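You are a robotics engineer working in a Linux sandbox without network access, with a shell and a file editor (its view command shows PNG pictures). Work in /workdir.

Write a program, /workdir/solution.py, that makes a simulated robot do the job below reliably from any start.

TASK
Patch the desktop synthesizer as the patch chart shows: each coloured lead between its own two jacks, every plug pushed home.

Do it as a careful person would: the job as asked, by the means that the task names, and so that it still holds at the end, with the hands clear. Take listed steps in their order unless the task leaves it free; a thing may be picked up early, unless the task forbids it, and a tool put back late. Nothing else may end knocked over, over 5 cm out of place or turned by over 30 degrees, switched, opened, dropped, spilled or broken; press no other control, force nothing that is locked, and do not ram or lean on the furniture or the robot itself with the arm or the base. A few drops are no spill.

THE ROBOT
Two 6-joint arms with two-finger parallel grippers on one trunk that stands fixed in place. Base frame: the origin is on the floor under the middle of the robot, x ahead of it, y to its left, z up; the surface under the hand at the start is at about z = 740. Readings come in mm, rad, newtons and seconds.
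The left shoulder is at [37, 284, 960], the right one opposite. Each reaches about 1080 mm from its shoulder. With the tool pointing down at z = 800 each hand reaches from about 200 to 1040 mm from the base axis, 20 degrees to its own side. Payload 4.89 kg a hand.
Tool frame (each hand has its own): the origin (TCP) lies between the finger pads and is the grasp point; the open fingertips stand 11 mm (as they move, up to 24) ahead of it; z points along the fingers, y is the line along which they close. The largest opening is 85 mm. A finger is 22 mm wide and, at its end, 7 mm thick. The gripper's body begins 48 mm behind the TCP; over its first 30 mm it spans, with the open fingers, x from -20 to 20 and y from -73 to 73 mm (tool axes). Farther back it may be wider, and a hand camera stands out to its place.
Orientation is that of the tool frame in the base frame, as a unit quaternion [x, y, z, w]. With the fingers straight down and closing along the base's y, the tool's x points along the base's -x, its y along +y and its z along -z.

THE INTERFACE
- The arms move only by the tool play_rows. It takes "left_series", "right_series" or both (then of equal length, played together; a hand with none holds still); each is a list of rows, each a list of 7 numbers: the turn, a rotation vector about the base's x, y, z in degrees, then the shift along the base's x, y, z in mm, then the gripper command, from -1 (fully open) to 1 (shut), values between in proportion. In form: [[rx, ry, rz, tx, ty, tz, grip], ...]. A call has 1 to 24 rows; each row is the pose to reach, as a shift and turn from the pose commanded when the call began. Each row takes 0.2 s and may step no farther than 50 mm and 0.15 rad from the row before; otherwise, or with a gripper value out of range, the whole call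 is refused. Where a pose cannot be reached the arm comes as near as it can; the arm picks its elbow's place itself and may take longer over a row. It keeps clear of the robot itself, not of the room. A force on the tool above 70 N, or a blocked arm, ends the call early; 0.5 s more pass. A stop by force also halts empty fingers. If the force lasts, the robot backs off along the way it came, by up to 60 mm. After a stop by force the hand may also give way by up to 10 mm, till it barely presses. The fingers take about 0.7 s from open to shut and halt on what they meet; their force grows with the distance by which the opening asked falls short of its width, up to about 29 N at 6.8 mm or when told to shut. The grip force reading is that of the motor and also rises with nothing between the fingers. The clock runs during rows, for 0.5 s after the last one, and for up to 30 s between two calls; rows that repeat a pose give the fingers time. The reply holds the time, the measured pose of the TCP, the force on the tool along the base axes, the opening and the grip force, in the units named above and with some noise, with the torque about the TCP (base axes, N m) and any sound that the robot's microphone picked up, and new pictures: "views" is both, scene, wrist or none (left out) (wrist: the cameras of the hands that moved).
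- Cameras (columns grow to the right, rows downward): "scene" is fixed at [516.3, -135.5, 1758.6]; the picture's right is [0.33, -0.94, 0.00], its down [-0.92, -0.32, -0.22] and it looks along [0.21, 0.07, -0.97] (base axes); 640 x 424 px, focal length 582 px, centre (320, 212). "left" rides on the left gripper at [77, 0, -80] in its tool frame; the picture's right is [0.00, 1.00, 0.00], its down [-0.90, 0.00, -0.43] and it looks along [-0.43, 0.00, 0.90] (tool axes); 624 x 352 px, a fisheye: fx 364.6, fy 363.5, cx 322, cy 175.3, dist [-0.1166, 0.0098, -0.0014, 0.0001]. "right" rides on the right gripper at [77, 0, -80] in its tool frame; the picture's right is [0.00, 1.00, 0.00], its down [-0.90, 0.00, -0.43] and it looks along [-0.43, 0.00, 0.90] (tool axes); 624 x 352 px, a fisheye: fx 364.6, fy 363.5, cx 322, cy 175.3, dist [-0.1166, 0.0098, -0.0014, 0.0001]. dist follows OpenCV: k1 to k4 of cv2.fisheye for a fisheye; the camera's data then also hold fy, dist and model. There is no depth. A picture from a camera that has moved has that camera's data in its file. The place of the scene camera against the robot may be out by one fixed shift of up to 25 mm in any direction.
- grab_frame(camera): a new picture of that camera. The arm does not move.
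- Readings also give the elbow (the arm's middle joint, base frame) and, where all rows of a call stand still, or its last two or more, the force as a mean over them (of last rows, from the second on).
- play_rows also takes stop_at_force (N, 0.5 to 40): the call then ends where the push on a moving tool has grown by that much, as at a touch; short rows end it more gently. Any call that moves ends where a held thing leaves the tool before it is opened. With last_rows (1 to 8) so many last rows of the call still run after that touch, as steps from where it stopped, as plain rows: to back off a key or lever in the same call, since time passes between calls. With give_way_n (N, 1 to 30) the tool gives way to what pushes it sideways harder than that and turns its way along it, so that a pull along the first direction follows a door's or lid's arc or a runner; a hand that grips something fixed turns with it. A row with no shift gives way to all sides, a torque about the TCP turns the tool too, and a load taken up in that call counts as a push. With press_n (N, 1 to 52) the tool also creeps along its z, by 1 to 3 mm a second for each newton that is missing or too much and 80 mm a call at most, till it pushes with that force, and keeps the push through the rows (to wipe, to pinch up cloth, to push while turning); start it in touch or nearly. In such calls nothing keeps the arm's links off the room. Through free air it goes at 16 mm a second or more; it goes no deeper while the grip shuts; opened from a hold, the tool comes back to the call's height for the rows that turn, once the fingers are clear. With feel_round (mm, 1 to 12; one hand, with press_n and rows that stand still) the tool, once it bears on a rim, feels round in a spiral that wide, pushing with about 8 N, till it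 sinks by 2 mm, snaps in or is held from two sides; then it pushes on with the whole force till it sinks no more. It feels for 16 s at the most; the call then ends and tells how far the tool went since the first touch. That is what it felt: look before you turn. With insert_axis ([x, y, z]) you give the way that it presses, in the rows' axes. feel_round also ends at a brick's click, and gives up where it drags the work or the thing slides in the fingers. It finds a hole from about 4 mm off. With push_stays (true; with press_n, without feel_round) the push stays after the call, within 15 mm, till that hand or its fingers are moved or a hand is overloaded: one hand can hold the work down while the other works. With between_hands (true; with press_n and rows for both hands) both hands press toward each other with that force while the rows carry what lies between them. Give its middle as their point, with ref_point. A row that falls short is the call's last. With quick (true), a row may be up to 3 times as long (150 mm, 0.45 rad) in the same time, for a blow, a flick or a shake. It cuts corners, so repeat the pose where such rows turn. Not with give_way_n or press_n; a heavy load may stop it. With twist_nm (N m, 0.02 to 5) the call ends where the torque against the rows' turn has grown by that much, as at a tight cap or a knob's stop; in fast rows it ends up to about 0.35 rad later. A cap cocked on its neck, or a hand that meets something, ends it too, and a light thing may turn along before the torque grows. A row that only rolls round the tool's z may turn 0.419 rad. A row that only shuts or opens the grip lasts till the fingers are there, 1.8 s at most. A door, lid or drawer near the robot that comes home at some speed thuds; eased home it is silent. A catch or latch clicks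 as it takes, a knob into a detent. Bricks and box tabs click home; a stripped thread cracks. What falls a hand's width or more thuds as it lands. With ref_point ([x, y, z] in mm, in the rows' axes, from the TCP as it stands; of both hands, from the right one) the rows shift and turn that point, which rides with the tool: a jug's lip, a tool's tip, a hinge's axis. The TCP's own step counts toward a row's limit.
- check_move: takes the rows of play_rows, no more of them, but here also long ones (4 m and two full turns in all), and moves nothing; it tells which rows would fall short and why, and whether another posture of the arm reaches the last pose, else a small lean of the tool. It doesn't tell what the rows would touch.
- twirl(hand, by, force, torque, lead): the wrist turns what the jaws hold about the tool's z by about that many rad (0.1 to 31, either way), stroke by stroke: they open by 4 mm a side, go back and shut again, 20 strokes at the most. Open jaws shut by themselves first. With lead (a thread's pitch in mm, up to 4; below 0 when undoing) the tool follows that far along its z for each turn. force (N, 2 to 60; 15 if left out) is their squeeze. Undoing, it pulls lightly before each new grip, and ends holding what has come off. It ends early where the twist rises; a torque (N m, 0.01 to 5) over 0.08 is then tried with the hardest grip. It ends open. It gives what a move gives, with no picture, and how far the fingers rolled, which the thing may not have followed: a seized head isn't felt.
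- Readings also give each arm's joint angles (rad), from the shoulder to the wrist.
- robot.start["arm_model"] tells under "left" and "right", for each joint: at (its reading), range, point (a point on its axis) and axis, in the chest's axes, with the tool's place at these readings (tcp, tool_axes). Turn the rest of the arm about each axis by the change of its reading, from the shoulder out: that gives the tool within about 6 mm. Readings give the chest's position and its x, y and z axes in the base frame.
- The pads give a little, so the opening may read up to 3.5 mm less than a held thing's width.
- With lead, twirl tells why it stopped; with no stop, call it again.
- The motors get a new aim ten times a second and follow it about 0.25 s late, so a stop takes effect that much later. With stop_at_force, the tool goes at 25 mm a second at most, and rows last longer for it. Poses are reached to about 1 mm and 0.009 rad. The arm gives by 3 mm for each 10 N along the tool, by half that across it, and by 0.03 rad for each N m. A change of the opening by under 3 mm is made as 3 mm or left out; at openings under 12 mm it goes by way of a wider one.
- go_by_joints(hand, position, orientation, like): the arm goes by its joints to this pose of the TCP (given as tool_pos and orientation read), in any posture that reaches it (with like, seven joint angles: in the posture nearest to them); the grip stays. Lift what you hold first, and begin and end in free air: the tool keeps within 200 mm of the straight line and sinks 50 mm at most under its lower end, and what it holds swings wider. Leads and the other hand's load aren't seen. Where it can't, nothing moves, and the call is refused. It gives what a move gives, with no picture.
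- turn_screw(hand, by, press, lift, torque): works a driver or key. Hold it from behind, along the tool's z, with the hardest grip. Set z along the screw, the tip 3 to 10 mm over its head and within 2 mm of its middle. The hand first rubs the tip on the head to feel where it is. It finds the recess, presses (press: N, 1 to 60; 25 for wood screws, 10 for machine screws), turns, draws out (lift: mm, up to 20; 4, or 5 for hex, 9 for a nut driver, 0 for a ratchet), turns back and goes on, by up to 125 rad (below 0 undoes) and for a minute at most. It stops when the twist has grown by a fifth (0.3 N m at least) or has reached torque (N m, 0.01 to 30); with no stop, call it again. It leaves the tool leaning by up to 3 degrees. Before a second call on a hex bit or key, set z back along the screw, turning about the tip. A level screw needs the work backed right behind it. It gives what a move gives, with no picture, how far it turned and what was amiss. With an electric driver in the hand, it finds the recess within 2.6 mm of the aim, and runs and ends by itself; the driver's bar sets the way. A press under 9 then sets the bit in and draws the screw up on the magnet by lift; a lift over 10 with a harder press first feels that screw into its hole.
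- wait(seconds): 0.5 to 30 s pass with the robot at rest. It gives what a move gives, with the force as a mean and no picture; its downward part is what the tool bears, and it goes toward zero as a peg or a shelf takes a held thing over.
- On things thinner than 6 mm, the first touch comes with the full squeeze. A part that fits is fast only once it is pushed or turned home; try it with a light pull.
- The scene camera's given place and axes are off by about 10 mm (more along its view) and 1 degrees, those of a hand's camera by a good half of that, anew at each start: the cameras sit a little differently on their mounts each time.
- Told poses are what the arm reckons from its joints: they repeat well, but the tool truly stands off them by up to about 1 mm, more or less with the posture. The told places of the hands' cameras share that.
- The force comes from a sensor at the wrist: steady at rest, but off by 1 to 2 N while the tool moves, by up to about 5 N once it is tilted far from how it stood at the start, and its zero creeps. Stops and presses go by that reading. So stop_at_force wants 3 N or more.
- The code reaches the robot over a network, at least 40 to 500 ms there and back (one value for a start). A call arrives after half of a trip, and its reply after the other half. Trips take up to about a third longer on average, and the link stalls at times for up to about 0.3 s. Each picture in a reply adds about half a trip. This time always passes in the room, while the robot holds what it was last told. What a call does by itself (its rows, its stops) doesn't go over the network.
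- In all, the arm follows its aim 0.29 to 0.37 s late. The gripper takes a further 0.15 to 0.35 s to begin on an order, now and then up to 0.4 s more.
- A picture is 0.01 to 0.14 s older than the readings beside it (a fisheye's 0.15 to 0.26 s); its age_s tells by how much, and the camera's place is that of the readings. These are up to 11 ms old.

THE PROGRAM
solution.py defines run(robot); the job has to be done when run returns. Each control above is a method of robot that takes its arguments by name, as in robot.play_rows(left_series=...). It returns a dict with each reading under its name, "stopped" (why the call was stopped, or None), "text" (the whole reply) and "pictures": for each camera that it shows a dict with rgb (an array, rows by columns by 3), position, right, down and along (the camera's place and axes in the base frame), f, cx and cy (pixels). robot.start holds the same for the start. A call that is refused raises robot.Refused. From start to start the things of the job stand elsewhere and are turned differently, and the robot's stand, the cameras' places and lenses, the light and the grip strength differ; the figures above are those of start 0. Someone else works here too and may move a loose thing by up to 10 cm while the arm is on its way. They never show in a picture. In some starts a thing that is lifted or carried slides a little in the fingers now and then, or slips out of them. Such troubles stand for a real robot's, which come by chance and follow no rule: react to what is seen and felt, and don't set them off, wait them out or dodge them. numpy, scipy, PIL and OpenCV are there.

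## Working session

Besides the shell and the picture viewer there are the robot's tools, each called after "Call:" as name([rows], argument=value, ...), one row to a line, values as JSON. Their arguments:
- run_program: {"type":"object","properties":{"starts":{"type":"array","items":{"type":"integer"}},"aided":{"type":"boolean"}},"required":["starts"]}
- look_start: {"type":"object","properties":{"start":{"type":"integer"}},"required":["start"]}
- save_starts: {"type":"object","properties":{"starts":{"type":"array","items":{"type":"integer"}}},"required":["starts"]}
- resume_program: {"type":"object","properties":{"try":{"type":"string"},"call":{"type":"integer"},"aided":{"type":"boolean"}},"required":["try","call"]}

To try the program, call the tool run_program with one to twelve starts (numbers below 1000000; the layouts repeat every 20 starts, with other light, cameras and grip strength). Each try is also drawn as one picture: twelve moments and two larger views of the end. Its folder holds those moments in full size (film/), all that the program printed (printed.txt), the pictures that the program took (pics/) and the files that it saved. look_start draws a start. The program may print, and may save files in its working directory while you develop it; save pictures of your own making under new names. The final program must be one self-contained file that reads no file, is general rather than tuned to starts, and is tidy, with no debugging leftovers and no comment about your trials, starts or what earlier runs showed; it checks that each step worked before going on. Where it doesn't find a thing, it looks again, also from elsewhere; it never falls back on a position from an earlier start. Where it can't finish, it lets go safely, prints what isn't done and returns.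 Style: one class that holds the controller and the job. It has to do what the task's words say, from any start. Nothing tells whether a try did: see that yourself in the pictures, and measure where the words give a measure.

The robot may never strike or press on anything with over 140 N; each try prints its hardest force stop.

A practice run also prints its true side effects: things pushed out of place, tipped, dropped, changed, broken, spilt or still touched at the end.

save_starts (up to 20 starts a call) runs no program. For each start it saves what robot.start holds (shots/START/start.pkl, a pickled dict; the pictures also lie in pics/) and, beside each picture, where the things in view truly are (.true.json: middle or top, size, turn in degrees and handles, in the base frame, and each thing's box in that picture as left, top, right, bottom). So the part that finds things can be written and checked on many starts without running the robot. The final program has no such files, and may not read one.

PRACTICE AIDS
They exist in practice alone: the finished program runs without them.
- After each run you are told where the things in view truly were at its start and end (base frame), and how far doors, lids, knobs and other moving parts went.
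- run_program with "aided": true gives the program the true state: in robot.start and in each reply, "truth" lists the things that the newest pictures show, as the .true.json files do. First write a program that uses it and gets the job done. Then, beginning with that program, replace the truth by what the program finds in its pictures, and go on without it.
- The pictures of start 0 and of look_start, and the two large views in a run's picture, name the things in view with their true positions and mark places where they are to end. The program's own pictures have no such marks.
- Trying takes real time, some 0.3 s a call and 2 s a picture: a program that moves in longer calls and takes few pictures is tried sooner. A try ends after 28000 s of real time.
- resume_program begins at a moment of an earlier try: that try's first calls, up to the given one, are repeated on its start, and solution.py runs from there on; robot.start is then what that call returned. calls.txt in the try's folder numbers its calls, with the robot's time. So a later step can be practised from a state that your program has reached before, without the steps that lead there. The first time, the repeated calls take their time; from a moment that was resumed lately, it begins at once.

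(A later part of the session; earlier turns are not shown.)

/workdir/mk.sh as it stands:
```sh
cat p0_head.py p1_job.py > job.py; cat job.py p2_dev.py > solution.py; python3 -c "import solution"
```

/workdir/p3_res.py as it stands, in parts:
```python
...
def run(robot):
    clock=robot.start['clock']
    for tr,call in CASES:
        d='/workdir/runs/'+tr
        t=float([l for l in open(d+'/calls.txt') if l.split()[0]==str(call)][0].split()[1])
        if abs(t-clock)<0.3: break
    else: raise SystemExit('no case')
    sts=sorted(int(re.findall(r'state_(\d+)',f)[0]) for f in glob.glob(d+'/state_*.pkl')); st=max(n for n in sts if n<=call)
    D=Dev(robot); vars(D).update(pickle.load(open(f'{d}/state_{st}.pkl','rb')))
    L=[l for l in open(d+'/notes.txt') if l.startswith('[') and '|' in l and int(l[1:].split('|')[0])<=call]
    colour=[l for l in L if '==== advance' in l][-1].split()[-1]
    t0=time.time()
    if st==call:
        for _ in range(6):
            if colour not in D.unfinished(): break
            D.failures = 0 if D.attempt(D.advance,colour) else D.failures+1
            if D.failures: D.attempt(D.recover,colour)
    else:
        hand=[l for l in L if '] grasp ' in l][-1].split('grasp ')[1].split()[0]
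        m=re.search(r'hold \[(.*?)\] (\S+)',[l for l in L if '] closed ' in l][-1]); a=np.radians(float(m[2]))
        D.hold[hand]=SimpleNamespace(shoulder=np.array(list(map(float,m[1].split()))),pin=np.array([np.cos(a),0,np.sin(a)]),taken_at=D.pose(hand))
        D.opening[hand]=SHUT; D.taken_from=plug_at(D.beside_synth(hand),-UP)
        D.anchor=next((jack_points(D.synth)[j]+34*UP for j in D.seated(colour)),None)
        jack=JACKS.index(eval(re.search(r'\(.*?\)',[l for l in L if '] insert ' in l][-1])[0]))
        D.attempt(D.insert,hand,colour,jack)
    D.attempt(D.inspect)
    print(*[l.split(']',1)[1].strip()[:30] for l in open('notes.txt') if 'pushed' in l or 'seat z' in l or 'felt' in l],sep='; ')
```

```bash
cd /workdir && sed -n 400,780p p1_job.py
```

```text
            places = [expected] + sorted(places, key=lambda place: length(place - expected))
        plugs = []
        for place in places:
            plugs = max(plugs, self.loose_plugs(self.overview(place), colour, place, (230, 260)), key=credit)
            if credit(plugs) > 0.66:
                break
        if any(all(length(plug.middle - known.middle) > 70 for known in self.lying[colour]) for plug in plugs):
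            self.strayed.add(colour)
        self.lying[colour] = plugs
        return plugs

    def examine(self, hand, colour, plug):
        """Look closely at a plug from two sides, and from others while one of the views is poor."""
        above = unit(UP - 0.99 * plug.pin * plug.pin[2] + [-0.3, 0, 0])
        across = unit(np.cross(plug.pin, above))

        def look_from(side, along=0.0):
            return self.look(hand, plug.middle, 190, above + 0.8 * side * across + 0.3 * UP + along * plug.pin)

        def fitted(views):
            sights = [self.sight(view, colour) for view in views]
            fits = [fit_plug(sights, plug.middle + BODY / 2 * pin, pin, self.floor_under(plug.middle))
                    for pin in (plug.pin, -plug.pin)]
            self.note("  both ways", *fits)
            return max(fits, key=lambda fit: fit.score)

        views = [look_from(-1), look_from(1)]
        closer = fitted(views)
        if closer.score < 0.7:
            near = self.loose_plugs(views, colour, plug.middle, (130, 130))
            plug = closer = min(near, key=lambda other: length(other.middle - plug.middle), default=closer)
        for along in (0.7, -0.7):
            if closer.scores.min() < 0.76:
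                poor = closer.scores.argmin()
                others = [look_from(2 * poor - 1, along) if i == poor else view for i, view in enumerate(views)]
                closer, views = max((closer, views), (fitted(others), others), key=lambda fit: fit[0].scores.min())
        self.note("examined", colour, closer)
        if not self.is_loose_plug(closer):
            self.mistaken[colour].append(plug.middle)
            raise RuntimeError(f"the {colour} plug isn't where it was seen")
        return closer, views

    # Taking a plug

    def grasp_pose(self, grasp, plug):
        side = unit(grasp.side - plug.pin * (grasp.side @ plug.pin))
        return tool_pose(grasp.hold, plug.shoulder, plug.pin, side)

    def plan_grasp(self, hand, plug, slants, liked, opening=NARROW):
        """The best grasp with one of these slants that the arm and the room allow, or None.

        With a tight opening the hand may lean away from a wall, one finger brushing the floor. With a mere slit it
        takes the cable behind the plug.
        """
        tight, back = opening == TIGHT, 27 if opening == SLIT else 2
        level = unit(np.cross(UP, -plug.pin) + [0, 1e-6, 0])
        rolls = np.arange(-180, 180, 7.5 if tight else 12) if tight or abs(plug.pin[2]) > 0.05 else (0,)
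        grasps = [SimpleNamespace(hand=hand, slant=slant, depth=depth, hold=hold_on_plug(slant, depth, back),
                                  opening=opening, side=from_rotvec(np.radians(roll) * plug.pin) @ level, direct=False)
                  for slant, depth, roll in product(slants, (5, 3.5, 2.5) if tight else (8, 6.5, 5, 4), rolls)]
        poses = [self.grasp_pose(grasp, plug) for grasp in grasps]
        boxes = self.room() + self.standing_plugs()
        joints, pads, rest = self.margins(hand, poses, opening, boxes)
        ways = [unit(UP - axes[:, 2]) for _, axes in poses]
        before = self.margins(hand, [(tcp + 40 * way, axes) for (tcp, axes), way in zip(poses, ways)], opening, boxes)
        joints, rest = np.minimum(joints, before[0]), np.minimum(rest, before[2])
        cost = np.array([0.03 * abs(grasp.slant - liked) ** 1.6 + 3 * max(5 - grasp.depth, 0) - 0.3 * grasp.depth
                         + 6 * abs(grasp.side[2]) + 2 * axes[2, 2] for grasp, (_, axes) in zip(grasps, poses)])
        cost -= 0.3 * np.minimum(rest, 12) + 0.05 * np.minimum(joints, 30)
        cost[(joints < 0) | (pads < (-1 if tight else 0.4)) | (rest < -2 * tight) | (before[1] < 5)] = np.inf
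        best = cost.argmin()
        grasps[best].cost, grasps[best].way = cost[best], ways[best]
        return grasps[best] if np.isfinite(cost[best]) else None

    def slants_for(self, hand, jack, slants=SLANTS_TO_PLUG):
        """The slants with which a hand can push a plug into a jack."""
        return [slant for slant in slants if self.plan_insertion(hand, jack, hold_on_plug(slant, 5)) is not None]

    def choose_grasp(self, hands, plug, jack):
        """A grasp that serves to push the plug into the jack, else one that can at least move it, else None."""
        grasps = []
        for hand in hands:
            slants = self.slants_for(hand, jack)
            direct = self.plan_grasp(hand, plug, slants, 50) if slants else None
            grasp = (direct or self.plan_grasp(hand, plug, SLANTS_TO_MOVE, 10)
                     or self.plan_grasp(hand, plug, SLANTS_TO_MOVE, 10, TIGHT))
            if grasp:
                grasp.direct = direct is not None
                grasp.cost += 25 * (not grasp.direct) + 2 * (hand != self.nearer_hand(plug.middle))
                grasps.append(grasp)
        return min(grasps, key=lambda grasp: grasp.cost, default=None)

    def narrowed(self, grasp, colour, plug):
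        """After a blocked grasp, one with the fingers less open; after another, one on the cable."""
        stage = len(self.blocked[colour]) % 3
        if stage:
            grasp.opening = min(grasp.opening, LOOSE + 1)
        return (stage == 2 and self.plan_grasp(grasp.hand, plug, (45, 35, 55, 25), 45, SLIT)) or grasp

    def last_look(self, grasp, colour, plug, views):
        """Where to grasp a plug, with one more view from right above it; the plug must not have moved."""
        sights = [self.sight(view, colour) for view in views + [self.view(grasp.hand, 170)]]
        final = fit_plug(sights, plug.shoulder, plug.pin, self.floor_under(plug.middle))
        self.note("last look", colour, final)
        telling = np.isfinite(sample(sights[-1][1], project(sights[-1][0], plug.middle), np.nan))
        if (telling and final.scores[-1] < 0.22) or length(final.middle - plug.middle) > 6:
            raise RuntimeError(f"the {colour} plug has moved")
        plug = final if final.score > plug.score - 0.05 else plug
        self.note("  cable offset", cable_offset(sights, plug))
        return plug_at(plug.shoulder + cable_offset(sights, plug), plug.pin) if grasp.opening == SLIT else plug

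    def take(self, grasp, colour, plug, views):
        """Grasp a plug, or the cable behind it, and lift it a little."""
        hand, by_cable = grasp.hand, grasp.opening == SLIT
        self.note("grasp", grasp, grasp.opening)
        self.take_over(hand)
        self.withdraw(hand)
        self.opening[hand] = grasp.opening
        tcp, axes = self.grasp_pose(grasp, plug)
        self.travel(hand, (tcp + 40 * grasp.way, axes), rest=2, picture=True)
        plug = self.last_look(grasp, colour, plug, views) if views else plug
        tcp, axes = self.grasp_pose(grasp, plug)
        tcp = tcp + max(0.9 - self.margins(hand, [(tcp, axes)], SHUT, self.room())[1][0], 0) * UP
        self.glide(hand, (tcp + 12 * grasp.way, axes), 15, rest=1)
        unloaded = self.force(hand)
        self.glide(hand, (tcp, axes), 6, rest=2)
        self.note("down", self.pose(hand)[0] - tcp, self.force(hand) - unloaded, self.readings[hand + "_opening"])
        if length(self.force(hand) - unloaded) > (14 if by_cable else 4):
            self.blocked[colour].append(plug.middle)
            self.spread_fingers(hand)
            raise RuntimeError(f"the fingers met something beside the {colour} plug")
        self.set_fingers(hand, SHUT)
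        tcp, axes = self.pose(hand)
        pin = unit(plug.pin @ axes * [1, 0, 1])
        self.hold[hand] = SimpleNamespace(shoulder=(plug.middle - tcp) @ axes * [1, 0, 1] + BODY / 2 * pin, pin=pin,
                                          taken_at=self.aim[hand])
        self.note("closed", self.readings[hand + "_opening"], self.hold[hand], grasp.hold)
        if not (self.grips_something(hand) if by_cable else self.grips_plug(hand)):
            self.blocked[colour].append(plug.middle)
            self.let_go(hand)
            raise RuntimeError(f"the fingers didn't close on the {colour} plug alone")
        self.blocked[colour] = []
        if by_cable:
            # Moved along its own line, the plug would draw its neighbour after it.
            self.laid[colour] += [plug.middle + by * plug.pin for by in range(-100, 101, 50)]
        self.shift(hand, 30 * UP, 10, stop_at_force=20)

    def spread_fingers(self, hand):
        """Open the fingers as far as there is room, to push away what one of them has come down on."""
        boxes = self.room()[1:] + self.standing_plugs()
        free = [width for width in (35, 45, 55) if min(self.margins(hand, [self.aim[hand]], width, boxes)[1:]) > 0]
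        self.set_fingers(hand, max(free, default=self.opening[hand]))

    def grips_something(self, hand):
        return self.readings[hand + "_opening"] > 1.5

    def grips_plug(self, hand):
        return abs(self.readings[hand + "_opening"] - 2 * PLUG_RADIUS) < 1.8

    def let_go(self, hand):
        """Open the fingers a little and draw the hand back."""
        self.set_fingers(hand, NARROW)
        self.hold[hand] = None
        self.shift(hand, 25 * unit(0.2 * UP - self.aim[hand][1][:, 2]), 10)
        self.withdraw(hand)

    # Laying a plug down

    def takeable(self, middles, jack, boxes):
        """For plugs that lie at these points, in each of twelve headings: how well they could be taken to the jack."""
        ratings = [np.zeros((len(middles), 12))]
        for hand in HANDS:
            slants = self.slants_for(hand, jack)
            fits = []
            for slant in (slants[0], min(slants)) if slants else ():
                hold = hold_on_plug(slant, 5)
                about = [tool_pose(hold, BODY / 2 * pin, pin, np.cross(UP, -pin)) for pin in circle(12)]
                poses = [(middle + tcp, axes) for middle in middles for tcp, axes in about]
                joints, _, rest = self.margins(hand, poses, NARROW, boxes)
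                fits.append(((joints > 5) & (rest > 3)).reshape(-1, 12))
            ratings += [np.maximum(fits[0], 0.7 * fits[1])] if fits else []
        # A plug that is let go is turned by its cable, so the neighbouring headings count, too.
        rating = np.max(ratings, axis=0)
        return sum(share * np.roll(rating, k - 2, 1) for k, share in enumerate((0.12, 0.24, 0.28, 0.24, 0.12)))

    def from_edge(self, points):
        """How far points lie behind the desk's front edge."""
        return (points - chart_frame(self.chart)[0]) @ turn("z", self.chart[2])[:, 0] + DESK_DEPTH

    def bare_share(self, colour, points, half, taken, off_edge=0.0):
        """For a square round each point on the desk or the panel: how much of it is free to lay a plug on."""
        axes, mouths = turn("z", self.synth[3]), jack_points(self.synth)
        patches = points[:, None] + plane_points(np.zeros(3), axes, half, half, half / 5).reshape(-1, 3)
        desk = np.max([sample(open_desk(view, colour), project(view, patches)) for view in self.desk_views], axis=0)
        desk *= wall_distance(self.synth, patches) > 5
        desk[self.from_edge(patches) < 15] = off_edge
        panel = (wall_distance(self.synth, patches) < -5) & ((patches - self.synth[:3]) @ axes[:, 0] < 35)
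        for jack in taken:
            panel &= length(patches - mouths[jack]) > 30
        return np.where(wall_distance(self.synth, points) < 0, panel.mean(1) * (colour != "white"), desk.mean(1))

    def rank_places(self, colour, near, jack, half, taken):
        """The best points on the desk and the panel to lay a plug at, with their costs."""
        axes = turn("z", self.synth[3])
        points = plane_points(self.synth[:3], axes, 300, 420, 15).reshape(-1, 3)
        wall = wall_distance(self.synth, points)
        points[:, 2] = np.where(wall < 0, self.synth[2], TABLE)

        def nearness(others, within):
            return ramp(length(points[:, None] - np.reshape(others, (-1, 3))), within, 0).sum(1)

        bare, bare_around = (self.bare_share(colour, points, half, taken),
                             self.bare_share(colour, points, 2 * half, taken, 0.8))
        cost = 300 * (1 - bare) + 0.1 * length(points - near.middle)
        cost += (wall > 0) * (100 * (1 - bare_around) + 0.5 * np.maximum(30 + 2 * half - wall, 0))
        if jack is not None:
            # The cable drags a plug that lies too far off, and lifts one that it has too short a run to.
            mouth = jack_points(self.synth)[jack]
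            distance = length((points - mouth) * LEVEL)
            beyond = np.maximum(distance - TETHER, 0)
            run = distance * np.mean(wall_distance(self.synth, np.linspace(points, mouth, 40)) > 0, axis=0)
            cost += 0.7 * beyond + (wall > 0) * 0.6 * np.maximum(100 + beyond - run, 0)
        off_centre = abs((points - self.synth[:3] + 45 * axes[:, 0]) @ axes)
        cost += (wall < 0) * 0.3 * np.maximum(off_centre - [15, 60, 0], 0).sum(1)
        cost += 0.3 * np.maximum(30 - box_distance(self.arches(), points + 60 * UP), 0)
        cost += 40 * nearness(self.laid[colour], 60) + 100 * nearness(
            [plug.middle for plug in sum(self.lying.values(), []) if length(plug.middle - near.middle) > 15], 50)
        best = np.argsort(np.where(bare > 0.6, cost, np.inf))[:min(250, np.sum(bare > 0.6))]
        return points[best], cost[best]

    def free_place(self, hand, colour, near, jack, half, carry):
        """An open place near a plug's pose, within the lead's reach of a jack, where a plug can be taken well.

        half is the half width of the patch wanted; carry(place) gives the poses by which the hand gets it there.
        """
        taken = self.plugged | ({jack} - {None})
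        points, cost = self.rank_places(colour, near, jack, half, taken)
        middles, target = points + PLUG_RADIUS * UP, self.next_jack(colour, near, jack)
        rating = self.takeable(middles, target, self.room() + self.standing_plugs(50, taken))
        cost = cost[:, None] + 80 * (1 - rating) + circle(12) @ ([5, 0, 0] - 10 * near.pin)
        boxes = self.room() + self.standing_plugs(70, taken)
        for i, k in zip(*np.unravel_index(np.argsort(cost, axis=None), cost.shape)):
            pin = circle(12)[k]
            place = plug_at(middles[i] + BODY / 2 * pin, pin)
            joints, _, rest = self.margins(hand, carry(place), NARROW, boxes)
            if joints.min() > 8 and rest.min() > 2:
                self.note("place", place.middle, k * 30, "bare", 0, "rating", rating[i, k], "cost", cost[i, k])
                self.laid[colour].append(place.middle)
                return place
        raise RuntimeError(f"there is no free place for the {colour} plug")

    def lay_down(self, hand, colour, near):
        """Put the held plug down where it can be taken afresh."""
        def carry(place):
            return [tool_pose(self.hold[hand], place.shoulder, place.pin, np.cross(UP, -place.pin))]

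        place = self.free_place(hand, colour, near, next(iter(self.seated(colour)), None), 25, carry)
        tcp, axes = carry(place)[0]
        tcp = tcp + max(2 - self.margins(hand, [(tcp, axes)], SHUT, self.room())[1][0], 1) * UP
        self.travel(hand, (tcp + 30 * UP, axes), 25)
        self.glide(hand, (tcp, axes), 8)
        self.lying[colour] = [place]
        self.let_go(hand)

    def put_back(self, hand):
        """Put the held plug down where it was taken."""
        tcp, axes = self.hold[hand].taken_at
        self.travel(hand, (tcp + 30 * UP, axes), 25)
        self.glide(hand, (tcp + UP, axes), 8)
        self.let_go(hand)

    def hanging_pose(self, hand, point, facing):
        """The pose that lets the far end of the held lead hang down to a point."""
        ahead = unit((facing - self.shoulder[hand]) * LEVEL)
        return tool_pose(self.hold[hand], point + HANG * UP - 25 * ahead, -UP, np.cross(UP, ahead))

    def lay_out(self, hand, colour, far_end, jack):
        """Lift the whole lead, and lay its far plug where it will stay while the held one goes to the jack."""
        def clear(place):
            crossing = box_distance(self.arches(), np.linspace(far_end.middle, place.middle, 20) + 80 * UP).min() < 0
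            return self.synth[2] + (170 if crossing else 80)

        def carry(place):
            foot = place.middle - PLUG_RADIUS * UP
            steps = ((15, clear(place) - foot[2]), (15, -12), (-45, -50), (-135, -140))
            return [self.hanging_pose(hand, foot + along * place.pin + height * UP, foot) for along, height in steps]

        place = self.free_place(hand, colour, far_end, jack, 40, carry)
        above, *laying = carry(place)
        # The rising lead draws along what is tangled with it, so it is lifted well away from the desk's edge.
        under = far_end.middle * LEVEL + [max(130 - self.from_edge(far_end.middle), 0), 0, 0]
        lifted = self.hanging_pose(hand, under + clear(place) * UP, place.middle)
        self.travel(hand, self.within_reach(hand, lifted), 30)
        self.glide(hand, above, 25, rest=6)
        for pose in laying:
            self.glide(hand, pose, 12)
        self.lying[colour] = [place]

    def pull_clear(self, hand, colour, far_end):
        """Lift the held lead high enough to draw it out of the seated leads' loops; gives the place under it."""
        below = self.beside_synth(self.nearer_hand(far_end.middle))
        self.note("pull clear", colour, self.within_reach(hand, self.hanging_pose(hand, below + 330 * UP, below))[0])
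        self.travel(hand, self.within_reach(hand, self.hanging_pose(hand, below + 330 * UP, below)), 30)
        self.strayed.discard(colour)
        return plug_at(below, far_end.pin)

    def arrange(self, hand, colour, plug, others, jack):
        """Before a lead's first plug goes in, see that the rest of it lies free and its far plug can be taken."""
        far_end = (others + [plug])[0]
        caught = self.plugged and colour in self.strayed
        crowded = any(self.nearer_hand(other.middle) == self.nearer_hand(plug.middle)
                      for name in COLOURS if name != colour for other in self.lying[name])
        drawn = self.draw_out(hand, plug, [plug] + others)
        if caught or crowded or drawn or not others or wall_distance(self.synth, self.lying[colour][0].middle) < 60:
            self.lay_out(hand, colour, self.pull_clear(hand, colour, far_end) if caught else far_end, jack)

    def swing_behind(self, hand, plug, jack):
        """Carry a lead's second plug high behind the jacks, where its cable would else trail over some to be filled."""
        mouths = jack_points(self.synth)
        waiting = [other for other in sum(self.patch.values(), []) if other not in self.plugged and other != jack]
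        way = np.linspace(plug.middle, mouths[jack], 30)
        if np.any(length((way[:, None] - mouths[waiting]) * LEVEL) < 38):
            across = ((mouths[jack] + self.anchor) / 2 - self.synth[:3]) @ turn("z", self.synth[3])[:, 1]
            point = self.synth[:3] + turn("z", self.synth[3]) @ [50, across, 250 - HANG]
            self.note("swing", self.within_reach(hand, self.hanging_pose(hand, point, point))[0] - self.hanging_pose(hand, point, point)[0])
            self.travel(hand, self.within_reach(hand, self.hanging_pose(hand, point, point)), 30)

    # Leads that lie under the synthesizer

    def draw_out(self, hand, plug, plugs):
        """Pull the held plug along its own line till no part of the lead can be under the synthesizer."""
        behind = np.arange(BODY, LOOP, 5)
        under = [by for end in plugs if end.middle[2] < TABLE + 9
                 for by in behind[wall_distance(self.synth, end.middle - behind[:, None] * end.pin) < 5]]
        far = min(1.4 * (LOOP - min(under, default=LOOP)), 220)
        tcp, axes = self.aim[hand]
        path = [(tcp - 15 * UP + by * unit(plug.pin * LEVEL), axes) for by in np.arange(0, far, 5)]
        if len(path) < 2:
            return False
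        clear = np.min(self.margins(hand, path, SHUT, self.room(), self.hold[hand]), axis=0) > 0
        self.note("draw", far, clear.sum())
        self.play(hand, path[:max(np.cumprod(clear).sum(), 1)], stop_at_force=6)
        return True

    def free_from_foot(self, colour):
        """Where a lead lies looped round a foot, tip the synthesizer with both hands and set it down beside it."""
        plugs, axes = self.lying[colour], turn("z", self.synth[3])
        feet = self.synth[:3] + FEET @ axes.T
        folded = any(a.pin @ b.pin > 0.9 and length(a.middle - b.middle) < 60 for a, b in combinations(plugs, 2))
        if not folded or loop_distance(plugs, feet).min() > 20:
            return False
        ends = np.array([plug.middle + s * plug.pin for plug in sum(self.lying.values(), []) for s in (-BODY, BODY)])
        back = self.synth[:3] + SYNTH_HALF * [[1, -1, -1], [1, 1, -1]] @ axes.T
        shifts = [by for by in (circle(24) * np.arange(20, 46, 5)[:, None, None]).reshape(-1, 3)
                  if wall_distance(self.synth, ends - by).min() > 6
                  and box_distance(self.room()[3:], back + by).min() > 12
                  and length((self.synth[:3] + by - self.first_place) * LEVEL) < 47]
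        if not shifts:
            raise RuntimeError(f"there is no room to free the {colour} lead")
        by = max(shifts, key=lambda by: min(loop_distance(plugs, feet + by).min(), 42) - 0.05 * length(by)
                 + 0.1 * min(wall_distance(self.synth, ends - by).min(), 60))
        self.note("free from foot", loop_distance(plugs, feet), by, loop_distance(plugs, feet + by))
        self.move_synth(by, np.sign(FEET[loop_distance(plugs, feet).argmin(), 0]))
        return True

    def move_synth(self, by, end):
        """Squeeze the synthesizer's cheeks toward its front (end -1) or back (1), lift that end and slide it."""
        axes = turn("z", self.synth[3])
        inward = {hand: -SIDE[hand] * axes[:, 1] for hand in HANDS}
        for hand in HANDS:
            self.park(hand)
        for hand in HANDS:
            self.opening[hand] = SHUT
            z, y = unit(inward[hand] - UP), SIDE[hand] * axes[:, 0]
            tool = np.array([np.cross(y, z), y, z]).T
            touch = self.synth[:3] + axes @ [30 * end, 0, -15] - (SYNTH_HALF[1] + 6) * inward[hand]
            tcp = touch - tool @ [-FINGER_HALF, 0, FINGER_TIP]
            self.travel(hand, (tcp + 60 * UP - 20 * inward[hand], tool))
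            self.glide(hand, (tcp, tool), 15, rest=2)
        unloaded = {hand: self.force(hand) for hand in HANDS}
```

```bash
cd /workdir && sed -n 780,1140p p1_job.py
```

```text
        def move(together=0.0, squeeze=0.0, rows=2):
            shares = np.minimum(np.arange(1, rows + 3) / rows, 1)
            self.send({hand: [(tcp + share * (together + squeeze * inward[hand]), tool) for share in shares]
                       for hand, (tcp, tool) in self.aim.items()})
            return min((unloaded[hand] - self.force(hand)) @ inward[hand] for hand in HANDS)

        if not any(move(squeeze=step) > 22 for step in [6] + [2] * 8):
            raise RuntimeError("the hands got no hold on the synthesizer")
        move(16 * UP, rows=4)
        move(by, rows=8)
        move(-15 * UP, rows=8)
        move(squeeze=-20, rows=4)
        move(80 * UP, rows=4)
        self.synth = self.synth + [*by, 0]
        self.look_at_synth("right")

    # Plugging in

    def plan_insertion(self, hand, jack, hold):
        """The best yaw of the hand for pushing a held plug into a jack, or None.

        The hand shouldn't stand right over a seated plug: it would fold that one's cable down onto the jack.
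        """
        yaws, mouths = self.synth[3] + np.arange(-100, 101, 10), jack_points(self.synth)
        home, above = ([tool_pose(hold, mouths[jack] + height * UP, -UP, turn("z", yaw)[:, 1]) for yaw in yaws]
                       for height in (0, 45))
        joints, _, rest = self.margins(hand, home, NARROW, self.room() + self.standing_plugs())
        joints = np.minimum(joints, self.margins(hand, above, NARROW, self.room())[0])
        cables = self.margins(hand, home, NARROW, self.standing_plugs(80))[2]
        others = (mouths[sorted(self.plugged)] - mouths[jack]) @ turn("z", yaws)
        over = np.max(ramp(abs(others[..., 1]), 40, 10) * ramp(abs(others[..., 0] + 45), 60, 30), axis=1, initial=0)
        cost = 0.1 * abs(yaws - self.synth[3]) - 0.4 * np.minimum(cables, 10) - 0.1 * np.minimum(joints, 25) + 15 * over
        cost[(joints < 0) | (rest < -1)] = np.inf
        return yaws[cost.argmin()] if np.isfinite(cost.min()) else None

    def register(self, view, jack):
        """Where a jack is, by the rings that a close view shows."""
        index, pixels = jack_sightings(view, self.synth, 10, 0.75)
        mouths = jack_points(self.synth)
        near = length(mouths[index] - mouths[jack]) < 100
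        index, pixels = index[near], pixels[near]
        if len(index) == 0:
            raise RuntimeError("the jacks aren't where they were")

        def misfit(x):
            return np.concatenate([(project(view, mouths[index] + x) - pixels).ravel(), x * [0.2, 0.2, 0.5]])

        fit = least_squares(misfit, np.zeros(3), loss="soft_l1", f_scale=0.5)
        self.note("registered", index, fit.x, fit.fun)
        return mouths[jack] + fit.x

    def approach(self, hand, colour, jack):
        """Bring the held plug above a jack; gives the site: the jack's mouth, the hand's heading and its idle force."""
        hold = self.hold[hand]
        yaw = self.plan_insertion(hand, jack, hold)
        if yaw is None:
            raise RuntimeError(f"the {hand} hand can't bring the {colour} plug to its jack")
        self.note("insert", colour, JACKS[jack], "yaw", yaw)
        site = SimpleNamespace(hand=hand, hold=hold, axes=turn("z", yaw), mouth=jack_points(self.synth)[jack])
        steep = hold_on_plug(max(np.degrees(np.arcsin(hold.pin[2])), 39), 5)
        above = tool_pose(steep, site.mouth + (PIN + 32) * UP, -UP, site.axes[:, 1])
        self.travel(hand, above, 30, rest=2, picture=True)
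        view = self.view(hand, 150)
        hold.shoulder[1] = finger_offset(view, *self.pose(hand))
        site.mouth = self.register(view, jack)
        self.glide(hand, pin_pose(site, -14), 10, rest=2)
        site.unloaded = self.force(hand)
        site.mouth += (self.aim[hand][0] - self.pose(hand)[0]) * LEVEL
        return site

    def press(self, site, goal, offset=(0, 0)):
        """Aim the pin's tip at a depth; tells the depth reached, the force, and whether the plug snapped in."""
        heard = self.glide(site.hand, pin_pose(site, goal, offset), 4, rest=2)
        tcp, axes = self.pose(site.hand)
        tip = tcp + axes @ (site.hold.shoulder + PIN * site.hold.pin)
        self.note("  press", np.array([*offset, 0.0]), goal, "tip", [0, 0, tip[2] - site.mouth[2]], "force", (self.force(site.hand) - site.unloaded) @ site.axes, "snap" in heard)
        return site.mouth[2] - tip[2], self.force(site.hand) - site.unloaded, "snap" in heard

    def feel_panel(self, site):
        """Learn how far the pin stands out of the fingers by touching the panel on both sides of the hole."""
        if not self.grips_plug(site.hand) or self.press(site, -4)[1][2] > 3:
            return False
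        depths = []
        for offset in ((0, -4.5), (0, 4.5)):
            self.glide(site.hand, pin_pose(site, -4, offset), 5)
            depths.append(self.press(site, 4, offset)[0])
            self.glide(site.hand, pin_pose(site, -4, offset), 5)
        site.hold.shoulder -= max(depths) * site.hold.pin
        self.note("  felt", depths)
        return True

    def sweep(self, site, heading):
        """Lift the pin off all cables, set it down beside the jack, and stroke over the panel to push them away."""
        hand, boxes = site.hand, self.room() + self.standing_plugs()
        rays = []
        for way in circle(6) @ turn("z", heading).T:
            ray = [pin_pose(site, -1, by * way[:2]) for by in range(0, 46, 5)]
            spare = np.array(self.margins(hand, ray, 2 * PLUG_RADIUS, boxes))
            rays.append(ray[:np.cumprod(np.all(spare >= np.minimum(spare[:, :1], 3) - 1, 0)).sum()])
        self.note("  sweep", heading, [5 * len(ray) - 5 for ray in rays])
        first = max(rays, key=lambda ray: min(len(ray), 7))
        tcp, axes = first[-1]
        self.shift(hand, 60 * UP, 10)
        self.glide(hand, (tcp + 60 * UP, axes), 10)
        self.glide(hand, (tcp, axes), 5, stop_at_force=8)
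        strokes = [pose for ray in rays if ray is not first for pose in ray + ray[::-1]]
        self.play(hand, first[::-1] + strokes, stop_at_force=8)

    def find_hole(self, site):
        """Peck round the jack till the pin sinks in; gives the depth at which the panel was last felt, or None."""
        rim = 0
        for offset in PECKS:
            self.glide(site.hand, pin_pose(site, rim - 3, offset), 4)
            depth = self.press(site, rim + 7, offset)[0]
            if depth > rim + 3:
                site.mouth += site.axes[:, :2] @ offset
                return rim
            rim = depth
            self.glide(site.hand, pin_pose(site, rim - 3, offset), 6)
            if rim > 3.5:
                self.shift(site.hand, 40 * UP, 8)
                raise RuntimeError("the plug gives way in the fingers")
        return None

    def push(self, site, rim):
        """Press on by stages, giving way to the side; tells the depth reached and whether the plug is home.

        Under a hard push the plug slides in the fingers: then the depth counts only after a leap through the catch.
        """
        depth = rim
        for goal in rim + np.array([7.5, 11, 14.5, 20.5, 23, 25.5, 28, 30.5]):
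            for _ in range(3):
                before = depth
                depth, force, snapped = self.press(site, goal)
                if snapped:
                    self.note("seat")
                    depth, force, _ = self.press(site, goal)
                    return depth, depth > PIN - 0.8 and (force[2] < 15.5 or depth - before > 3.3)
                if length(force[:2]) < 1.2:
                    break
                site.mouth += np.clip(force * LEVEL / 2.5, -1.5, 1.5)
            if force[2] > 13 and not 5.5 < depth - rim < 11.3:
                break
        return depth, False

    def regrip(self, site, depth):
        """Let the plug straighten in its hole, and take it again with the fingertips well behind its shoulder."""
        self.glide(site.hand, pin_pose(site, depth), 6)
        self.set_fingers(site.hand, LOOSE)
        ahead = (site.hold.shoulder - [FINGER_HALF, 0, FINGER_TIP]) @ site.hold.pin
        site.hold.shoulder += (3.5 - ahead) * site.hold.pin
        self.glide(site.hand, pin_pose(site, depth), 4)
        self.set_fingers(site.hand, SHUT)

    def insert(self, hand, colour, jack):
        """Push the held plug home. Where it stops short, as on a cable, pull it out, sweep round the jack and retry."""
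        site = self.approach(hand, colour, jack)
        for heading in SWEEPS:
            if not self.feel_panel(site):
                break
            if heading:
                self.sweep(site, heading)
            rim = self.find_hole(site)
            if rim is None and not heading:
                self.glide(hand, pin_pose(site, -12), 4)
                continue
            if rim is None:
                break
            depth, home = self.push(site, rim)
            self.note("  pushed", depth, home)
            if depth < rim + 5.5:
                break
            if home or heading == SWEEPS[-1]:
                self.press(site, depth + 13)
                self.note("seat")
                self.glide(hand, pin_pose(site, depth + 1), 6, rest=1)
                self.plugged.add(jack)
                self.proud[jack] = not home
                return self.let_go(hand)
            self.regrip(site, depth)
            self.glide(hand, pin_pose(site, -12), 4, rest=2)
        self.shift(hand, 40 * UP, 8)
        raise RuntimeError(f"the {colour} plug didn't go into its jack")

    # The job

    def next_jack(self, colour, plug, besides=None):
        """Of a lead's free jacks, the one that lies least past the panel's middle, else in the far row, else nearer."""
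        side, mouths = SIDE[self.nearer_hand(plug.middle)], jack_points(self.synth)
        free = [jack for jack in self.patch[colour] if jack not in self.plugged and jack != besides]
        return min(free, key=lambda jack: (max(-side * JACK_AT[jack, 1], 0), JACKS[jack][1],
                                           length(mouths[jack] - plug.middle)))

    def dragged(self, plug, jack):
        """Where a plug will lie once the lead's other end has been taken to the jack."""
        mouth = jack_points(self.synth)[jack]
        away = (plug.middle - mouth) * LEVEL
        return plug_at(plug.shoulder - max(length(away) - TETHER, 0) * unit(away), plug.pin)

    def pick(self, colour, plugs):
        """The loose plug that is best to take, as seen closely, with its grasp and the views; None if none can be."""
        def cost(option):
            plug, grasp = option
            blocked = any(length(plug.middle - spot) < 6 for spot in self.blocked[colour][-1:])
            return grasp.cost - 30 * plug.score + 15 * blocked if grasp else np.inf

        jack = self.next_jack(colour, plugs[0])
        for plug, grasp in sorted([(plug, self.choose_grasp(HANDS, plug, jack)) for plug in plugs], key=cost):
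            hand = grasp.hand if grasp else self.nearer_hand(plug.middle)
            plug, views = self.examine(hand, colour, plug)
            grasp, other = (self.choose_grasp([which], plug, jack) for which in (hand, OTHER[hand]))
            if other and (not grasp or other.direct > grasp.direct):
                plug, views = self.examine(other.hand, colour, plug)
                grasp = self.choose_grasp([other.hand], plug, jack)
            if grasp:
                return plug, self.narrowed(grasp, colour, plug), views
        return None

    def unplug(self, colour):
        """Pull a lead's seated plug out again, from above, to get at its other end; gives the hand and the jack."""
        jack = self.seated(colour)[0]
        plug = plug_at(jack_points(self.synth)[jack], -UP)
        self.plugged.remove(jack)
        try:
            slants = {hand: self.slants_for(hand, jack, range(40, 71, 10)) for hand in HANDS}
            grasps = [self.plan_grasp(hand, plug, slants[hand], 50) for hand in HANDS if slants[hand]]
            grasp = min(filter(None, grasps), key=lambda grasp: grasp.cost, default=None)
            if not grasp:
                raise RuntimeError(f"neither {colour} plug can be grasped")
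            self.take(grasp, colour, plug, [])
        finally:
            if not any(self.hold.values()):
                self.plugged.add(jack)
        return grasp.hand, jack

    def advance(self, colour):
        """Take the next step with a lead: free it, move one of its plugs to a better place, or seat one."""
        self.desk_views = []
        self.anchor = next((jack_points(self.synth)[jack] + (BODY + BOOT) * UP for jack in self.seated(colour)), None)
        plugs = self.search(colour)
        if self.free_from_foot(colour):
            return
        stuck = self.seated(colour) and self.failures % 4 == 3
        picked = self.pick(colour, plugs) if plugs and not stuck else None
        if picked:
            plug, grasp, views = picked
            hand, jack = grasp.hand, self.next_jack(colour, plug)
            others = [other for other in plugs if length(other.middle - plug.middle) > 11][-1:]
            self.taken_from = plug
            self.take(grasp, colour, plug, views)
            if not grasp.direct:
                self.lay_down(hand, colour, plug)
                self.lying[colour] += others
                return
            self.lying[colour] = [self.dragged(other, jack) for other in others]
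            if self.seated(colour):
                self.swing_behind(hand, plug, jack)
            else:
                self.arrange(hand, colour, plug, others, jack)
        elif self.seated(colour):
            self.taken_from = plug_at(self.beside_synth(self.nearer_hand(self.anchor)), -UP)
            hand, jack = self.unplug(colour)
            self.anchor = None
            self.lay_out(hand, colour, self.pull_clear(hand, colour, (plugs + [self.taken_from])[0]), jack)
        else:
            raise RuntimeError(f"no {colour} plug can be {'grasped' if plugs else 'found'}")
        self.insert(hand, colour, jack)

    def recover(self, colour):
        """After a failed step: lay down what a hand still holds, get clear, and make sure of the synthesizer."""
        for hand in HANDS:
            if self.hold[hand] is not None and self.grips_something(hand):
                if not self.attempt(self.lay_down, hand, colour, self.taken_from) and self.hold[hand] is not None:
                    self.attempt(self.put_back, hand)
            self.hold[hand] = None
            if self.opening[hand] == SHUT:
                self.set_fingers(hand, NARROW)
            self.withdraw(hand)
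            if self.pose(hand)[0][2] < self.synth[2] + 60:
                self.shift(hand, 50 * UP, 15)
        self.look_at_synth(self.nearer_hand(self.synth[:3] * [1, -1, 1]))

    def inspect(self):
        """Look into the jacks from three sides, and forget every plug whose jack is seen bare."""
        hand = "left" if self.synth[1] > 0 else "right"
        self.attempt(self.look_at_synth, hand)
        axes = turn("z", self.synth[3])
        views = [self.look(hand, self.jack_field(), 260, axes @ [-0.7, y, 0.65], self.synth[3]) for y in (-0.5, 0, 0.5)]
        bare = np.concatenate([jack_sightings(view, self.synth, 4, 0.78)[0] for view in views])
        self.note("inspected", sorted(self.plugged), np.bincount(bare, minlength=14))
        self.plugged -= {jack for jack in self.plugged if np.sum(bare == jack) >= 2}

    def survey(self):
        """Find the synthesizer, read the chart and see where the leads lie."""
        self.synth = self.locate_synth()
        for hand in HANDS:
            self.calibrate_camera(hand)
            if self.chart is None:
                self.study_chart(hand)
        if self.chart is None:
            raise RuntimeError("the chart couldn't be read")
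        self.first_place = self.synth[:3]
        for place in map(self.beside_synth, HANDS[::-1]):
            views = self.overview(place)
            for colour in COLOURS:
                plugs = self.loose_plugs(views, colour, place, (230, 260))
                self.lying[colour] = max(self.lying[colour], plugs, key=credit)
        self.note("surveyed", {colour: [plug.middle.round() for plug in plugs] for colour, plugs in self.lying.items()})

    def order(self):
        """The order of the leads in which the fewest plugs come to stand before a jack that is still to be filled."""
        def blocked(order):
            return sum(JACKS[front] == (JACKS[behind][0], 1) for first, later in combinations(order, 2)
                       for front, behind in product(self.patch[first], self.patch[later]))

        return min(permutations(COLOURS), key=blocked)

    def attempt(self, step, *arguments):
        """Run a step and tell whether it worked."""
        try:
            step(*arguments)
        except Exception as trouble:
            print(f"Trouble: {trouble}.")
            return False
        return True

    def unfinished(self):
        return [colour for colour in COLOURS if not self.patch or len(self.seated(colour)) < 2]

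    def work(self):
        """The whole job: survey, patch lead by lead, inspect, and go over what is missing again."""
        if self.attempt(self.survey) or self.attempt(self.survey):
            for colour in COLOURS:
                if not self.attempt(self.free_from_foot, colour):
                    self.attempt(self.recover, colour)
            for _ in range(3):
                for colour, _ in product(self.order(), range(8)):
                    if colour in self.unfinished():
                        self.failures = 0 if self.attempt(self.advance, colour) else self.failures + 1
                        if self.failures:
                            self.attempt(self.recover, colour)
                self.attempt(self.inspect)
                if not self.unfinished():
                    break
            for hand in HANDS:
                self.attempt(self.park, hand)
        left = [colour for colour in COLOURS
                if colour in self.unfinished() or any(self.proud.get(jack) for jack in self.patch[colour])]
        print(f"Not done: not both plugs are home in {', '.join(left)}." if left else "All leads are patched.")


def run(robot):
    Patcher(robot).work()
```

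```bash
cd /workdir && ls runs | tail -40 | tr '\n' ' '; sh mk.sh && echo "[('026_start86',286),('026_start89',123)]" > tmp/cases.txt && sed -i 's/abs(t-clock)<0.3/abs(t-clock)<3/' p3_res.py && cat job.py p2_dev.py p3_res.py > solution.py && python3 -c "import solution" && sed -n 284,288p runs/026_start86/calls.txt; ls runs/026_start86 runs/026_start89
```

```text
026_start81 026_start83 026_start85 026_start86 026_start88 026_start89 026_start90 026_start92 026_start93 026_start95 026_start96 026_start99 027_start89 028_start89 029_start86 030_start89 031_start100 031_start101 031_start102 031_start103 031_start104 031_start105 031_start106 031_start107 031_start108 031_start109 031_start110 031_start111 032_start112 032_start113 032_start114 032_start115 032_start116 032_start117 032_start118 032_start119 032_start123 032_start126 032_start129 032_start149 284 740.9 s play_rows
285 743.4 s play_rows
286 751.9 s play_rows
287 755.1 s play_rows
288 757.4 s play_rows
runs/026_start86:
calls.txt
film
film.png
notes.txt
pics
printed.txt
solution.py
state_109.pkl
state_162.pkl
state_18.pkl
state_205.pkl
state_246.pkl
state_286.pkl
state_307.pkl
state_333.pkl
state_350.pkl
state_373.pkl
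state_392.pkl
state_418.pkl
state_431.pkl
state_450.pkl
state_500.pkl
state_518.pkl
state_571.pkl
state_589.pkl
state_602.pkl
state_615.pkl
state_66.pkl
state_666.pkl
views

runs/026_start89:
calls.txt
film
film.png
notes.txt
pics
printed.txt
solution.py
state_123.pkl
state_175.pkl
state_18.pkl
state_217.pkl
state_259.pkl
state_304.pkl
state_355.pkl
state_400.pkl
state_450.pkl
state_482.pkl
state_516.pkl
state_580.pkl
state_612.pkl
state_667.pkl
state_73.pkl
state_734.pkl
views
```

Call:
resume_program(try="026_start86", call=286, aided=true)

```text
start 86: the program ran to its end; ended at 1262 s after 171 calls; force stops 0; side effects: none; picture: runs/033_start86/film.png
truly, at the start (base frame, mm): red synth lead middle [823.0, -274.0, 742.0]; red mini plug middle [707.0, -254.0, 746.0], turned 91.0 degrees; red mini plug middle [707.0, -294.0, 746.0], turned 91.0 degrees; blue synth lead middle [828.0, 200.0, 745.0]; blue mini plug middle [741.0, 279.0, 746.0], turned 62.0 degrees; blue mini plug middle [715.0, 247.0, 746.0], turned 58.0 degrees; yellow synth lead middle [723.0, -367.0, 742.0]; yellow mini plug middle [626.0, -297.0, 746.0], turned 64.0 degrees; yellow mini plug middle [608.0, -333.0, 746.0], turned 64.0 degrees; green synth lead middle [816.0, 159.0, 745.0]; green mini plug middle [698.0, 187.0, 746.0], turned 80.0 degrees; green mini plug middle [699.0, 151.0, 746.0], turned 80.0 degrees; white synth lead middle [712.0, 293.0, 742.0]; white mini plug middle [617.0, 305.0, 746.0], turned 58.0 degrees; white mini plug middle [596.0, 272.0, 746.0], turned 58.0 degrees; valve middle [611.0, 470.0, 791.0], turned -90.0 degrees
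truly, at the end (base frame, mm): red synth lead middle [802.0, 64.0, 813.0]; red mini plug middle [732.0, 87.0, 800.0], turned 8.0 degrees; red mini plug middle [730.0, 45.0, 800.0], turned 93.0 degrees; blue synth lead middle [776.0, 40.0, 828.0]; blue mini plug middle [684.0, 89.0, 800.0], turned 141.0 degrees; blue mini plug middle [726.0, -39.0, 800.0], turned 103.0 degrees; yellow synth lead middle [763.0, 3.0, 825.0]; yellow mini plug middle [682.0, 47.0, 800.0], turned -21.0 degrees; yellow mini plug middle [724.0, -81.0, 800.0], turned 89.0 degrees; green synth lead middle [766.0, -87.0, 819.0]; green mini plug middle [723.0, -123.0, 800.0], turned 154.0 degrees; green mini plug middle [676.0, -79.0, 800.0], turned 82.0 degrees; white synth lead middle [712.0, 293.0, 742.0]; white mini plug middle [617.0, 305.0, 746.0], turned 58.0 degrees; white mini plug middle [596.0, 272.0, 746.0], turned 59.0 degrees; desktop synthesizer middle [738.0, -40.0, 772.0], turned -93.0 degrees
the fingers met something beside the green plug
the fingers met something beside the green plug
felt [ 0.09 -0.26]; seat z 800.00 tilt 0; pushed 13.82 True; seat z 800.00 tilt 0; felt [-0.64 -0.54]; seat z 800.00 tilt 2; pushed 14.07 True; seat z 800.00 tilt 1
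```

```bash
cd /workdir && cut -c1-230 runs/033_start86/notes.txt | grep -v "press\|candidate\|both ways" | head -90
```

```text
[0|0|v0] ==== advance green
[22|827|v16] examined green mid [741.3 206.9 745.9] head 209 el 0.0 sc 0.65 [0.59 0.7 ] free z 744.5 el -0.8 sc 0.67 || gre along 1.3 side -0.7 z -0.1 tilt 90
[22|827|v16] grasp left slant 39 depth 5 side_z 0.00 cost -6.8 24.00
[23|831|v17] last look green mid [741.3 207.1 745.9] head 209 el 0.0 sc 0.67 [0.6  0.69 0.68] free z 745.1 el -1.6 sc 0.67 || gre along 1.2 side -0.8 z -0.1 tilt 90
[23|831|v17]   cable offset [ 0. -0.  0.]
[25|835|v17] down [1.74 3.12 7.59] [ 0.61  4.84 16.05] 24.80
[26|838|v17] TROUBLE advance the fingers met something beside the green plug
[28|844|v18] relocated [737.5  -39.05 789.25  -2.74] [736.95 -39.19 789.25  -2.57] 8
[28|844|v18] ==== advance green
[41|894|v31] examined green mid [741.9 208.  745.9] head 212 el 0.0 sc 0.68 [0.7  0.65] free z 746.0 el 0.1 sc 0.68 || gre along 0.2 side -1.3 z -0.1 tilt 90
[41|894|v31] grasp left slant 39 depth 5 side_z 0.00 cost -6.8 16.50
[42|899|v32] last look green mid [741.7 208.  745.9] head 212 el 0.0 sc 0.72 [0.7  0.65 0.78] free z 745.9 el -0.5 sc 0.72 || gre along 0.4 side -1.3 z -0.1 tilt 90
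[42|899|v32]   cable offset [ 0. -0.  0.]
[44|903|v32] down [2.86 2.09 9.49] [ 2.07  3.37 21.73] 17.20
[45|905|v32] TROUBLE advance the fingers met something beside the green plug
[47|911|v33] relocated [736.95 -39.19 789.25  -2.57] [737.66 -39.28 789.25  -2.53] 8
[47|911|v33] ==== advance green
[60|960|v46] examined green mid [741.5 207.8 745.9] head 213 el 0.0 sc 0.71 [0.74 0.66] free z 745.4 el -1.1 sc 0.72 || gre along 0.6 side -1.3 z -0.1 tilt 90
[60|960|v46] grasp left slant 35 depth 5 side_z 0.00 cost -5.5 8.00
[61|966|v47] last look green mid [741.4 207.7 745.9] head 213 el 0.0 sc 0.73 [0.74 0.66 0.75] free z 745.3 el -0.8 sc 0.73 || gre along 0.7 side -1.2 z -0.1 tilt 90
[61|966|v47]   cable offset [ 0. -0.  0.]
[63|969|v47] down [-0.18  0.36  0.09] [ 0.12 -0.48 -0.04] 6.80
[64|971|v47] closed 2.30 hold [28.6  0.  46.3] 35.1 hold [28.7  0.  46. ] 35.0
[65|973|v47] place [644.01 220.11 745.9 ] 210 bare 0 rating 1.00 cost -4.48
[65|973|v47]     route 0.00 (0, 0)
[70|989|v47] ==== advance green
[75|1009|v52] examined green mid [645.5 222.  745.9] head 207 el 0.0 sc 0.89 [0.88 0.88] free z 745.7 el -0.2 sc 0.89 || gre along -1.1 side -0.7 z -0.1 tilt 90
[75|1009|v52] grasp left slant 50 depth 5 side_z 0.00 cost -7.8 24.00
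[76|1013|v53] last look green mid [644.9 221.9 745.9] head 207 el 0.0 sc 0.89 [0.87 0.87 0.85] free z 746.1 el 0.5 sc 0.89 || gre along -0.6 side -0.8 z -0.1 tilt 90
[76|1013|v53]   cable offset [ 0.23 -0.45  0.  ]
[78|1016|v53] down [0.04 0.72 0.65] [ 0.36 -0.14 -0.18] 23.70
[79|1018|v53] closed 11.60 hold [ 2.8 -0.  34.2] 50.1 hold [ 3.2  0.  33.5] 50.0
[80|1020|v53] place [612.05 176.47 745.9 ] 240 bare 0 rating 0.96 cost 51.53
[80|1020|v53]     route 0.00 (0, 0)
[88|1057|v53] insert green (4, 1) yaw -2.53
[88|1057|v53]     route 0.00 (50, 0)
[92|1081|v53]     held truth gre true-est [ 0.7  -0.    0.13] tilt 1 yaw 83.00 est tilt 0.3 open 11.60
[92|1081|v54] registered [ 4  5  7  9 10 11 12 13] [ 0.38 -0.    0.5 ] [ 0.08 -0.04 -0.03 -0.   -0.06 -0.07 -0.02  0.21  0.16 -0.01 -0.12 -0.11  0.15  0.   -0.07 -0.04  0.08 -0.    0.25]
[100|1093|v54]   felt [ 0.09 -0.26]
[110|1106|v54]   seat z 800.00 tilt 0
[111|1108|v54]   pushed 13.82 True
[113|1110|v54]   seat z 800.00 tilt 0
[118|1125|v54] ==== advance green
[123|1144|v59] examined green mid [687.7 193.4 751.1] head 116 el -19.5 sc 0.88 [0.85 0.88] || gre along -0.8 side 1.4 z 1.5 tilt 70
[123|1144|v59] grasp left slant 45 depth 8 side_z 0.00 cost -8.4 24.00
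[125|1154|v60] last look green mid [688.1 193.6 750.8] head 116 el -19.8 sc 0.83 [0.85 0.85 0.74] || gre along -0.6 side 0.9 z 1.1 tilt 70
[125|1154|v60]   cable offset [ 1.35  0.65 -0.  ]
[127|1157|v60] down [-0.14  0.6   0.3 ] [-0.37 -0.24 -0.25] 24.40
[128|1159|v60] closed 11.60 hold [ 6.4  0.  31.2] 45.0 hold [ 7.1  0.  31.1] 45.0
[129|1161|v60] swing [0. 0. 0.]
[130|1170|v60]     route 0.00 (0, 0)
[133|1181|v60] insert green (5, 0) yaw 27.47
[133|1181|v60]     route 0.00 (1, 0)
[137|1196|v60]     held truth gre true-est [ 1.25  0.49 -0.22] tilt 1 yaw 153.00 est tilt 0.3 open 11.60
[137|1196|v61] registered [ 7 10 11 12] [0.61 0.23 0.6 ] [-0.05 -0.03  0.13 -0.05  0.02  0.42 -0.18 -0.49  0.12  0.05  0.3 ]
[145|1208|v61]   felt [-0.64 -0.54]
[157|1224|v61]   seat z 800.00 tilt 2
[158|1225|v61]   pushed 14.07 True
[160|1227|v61]   seat z 800.00 tilt 1
[168|1253|v62] relocated [737.66 -39.28 789.25  -2.53] [737.41 -38.65 789.25  -2.73] 6
[171|1262|v65] inspected [ 0  1  2  3  6  8  9 10] [0 0 0 0 3 3 0 3 0 0 0 3 3 3]
```

View /workdir/runs/033_start86/film.png

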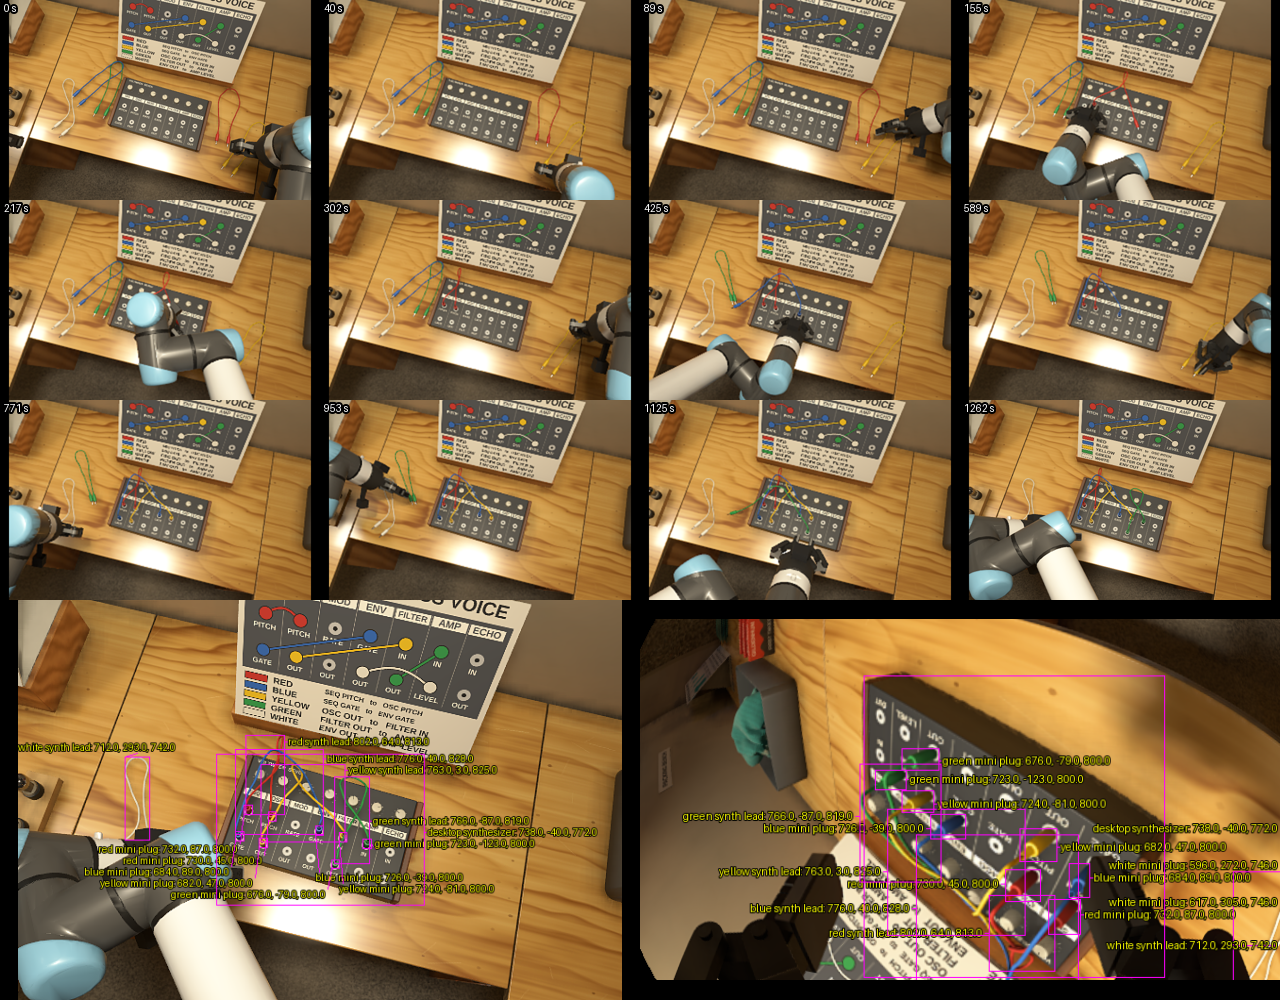

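```bash
cd /workdir && cat runs/*/notes.txt | grep "\] closed" | awk '{print $3}' | sort -n | uniq -c | head -40
```

```text
      5 0.00
      1 2.30
      1 6.60
      1 9.60
      1 10.70
      1 10.80
      1 10.90
      1 11.00
      8 11.10
     54 11.20
      7 11.30
    376 11.50
    384 11.60
     31 11.70
     11 11.80
```

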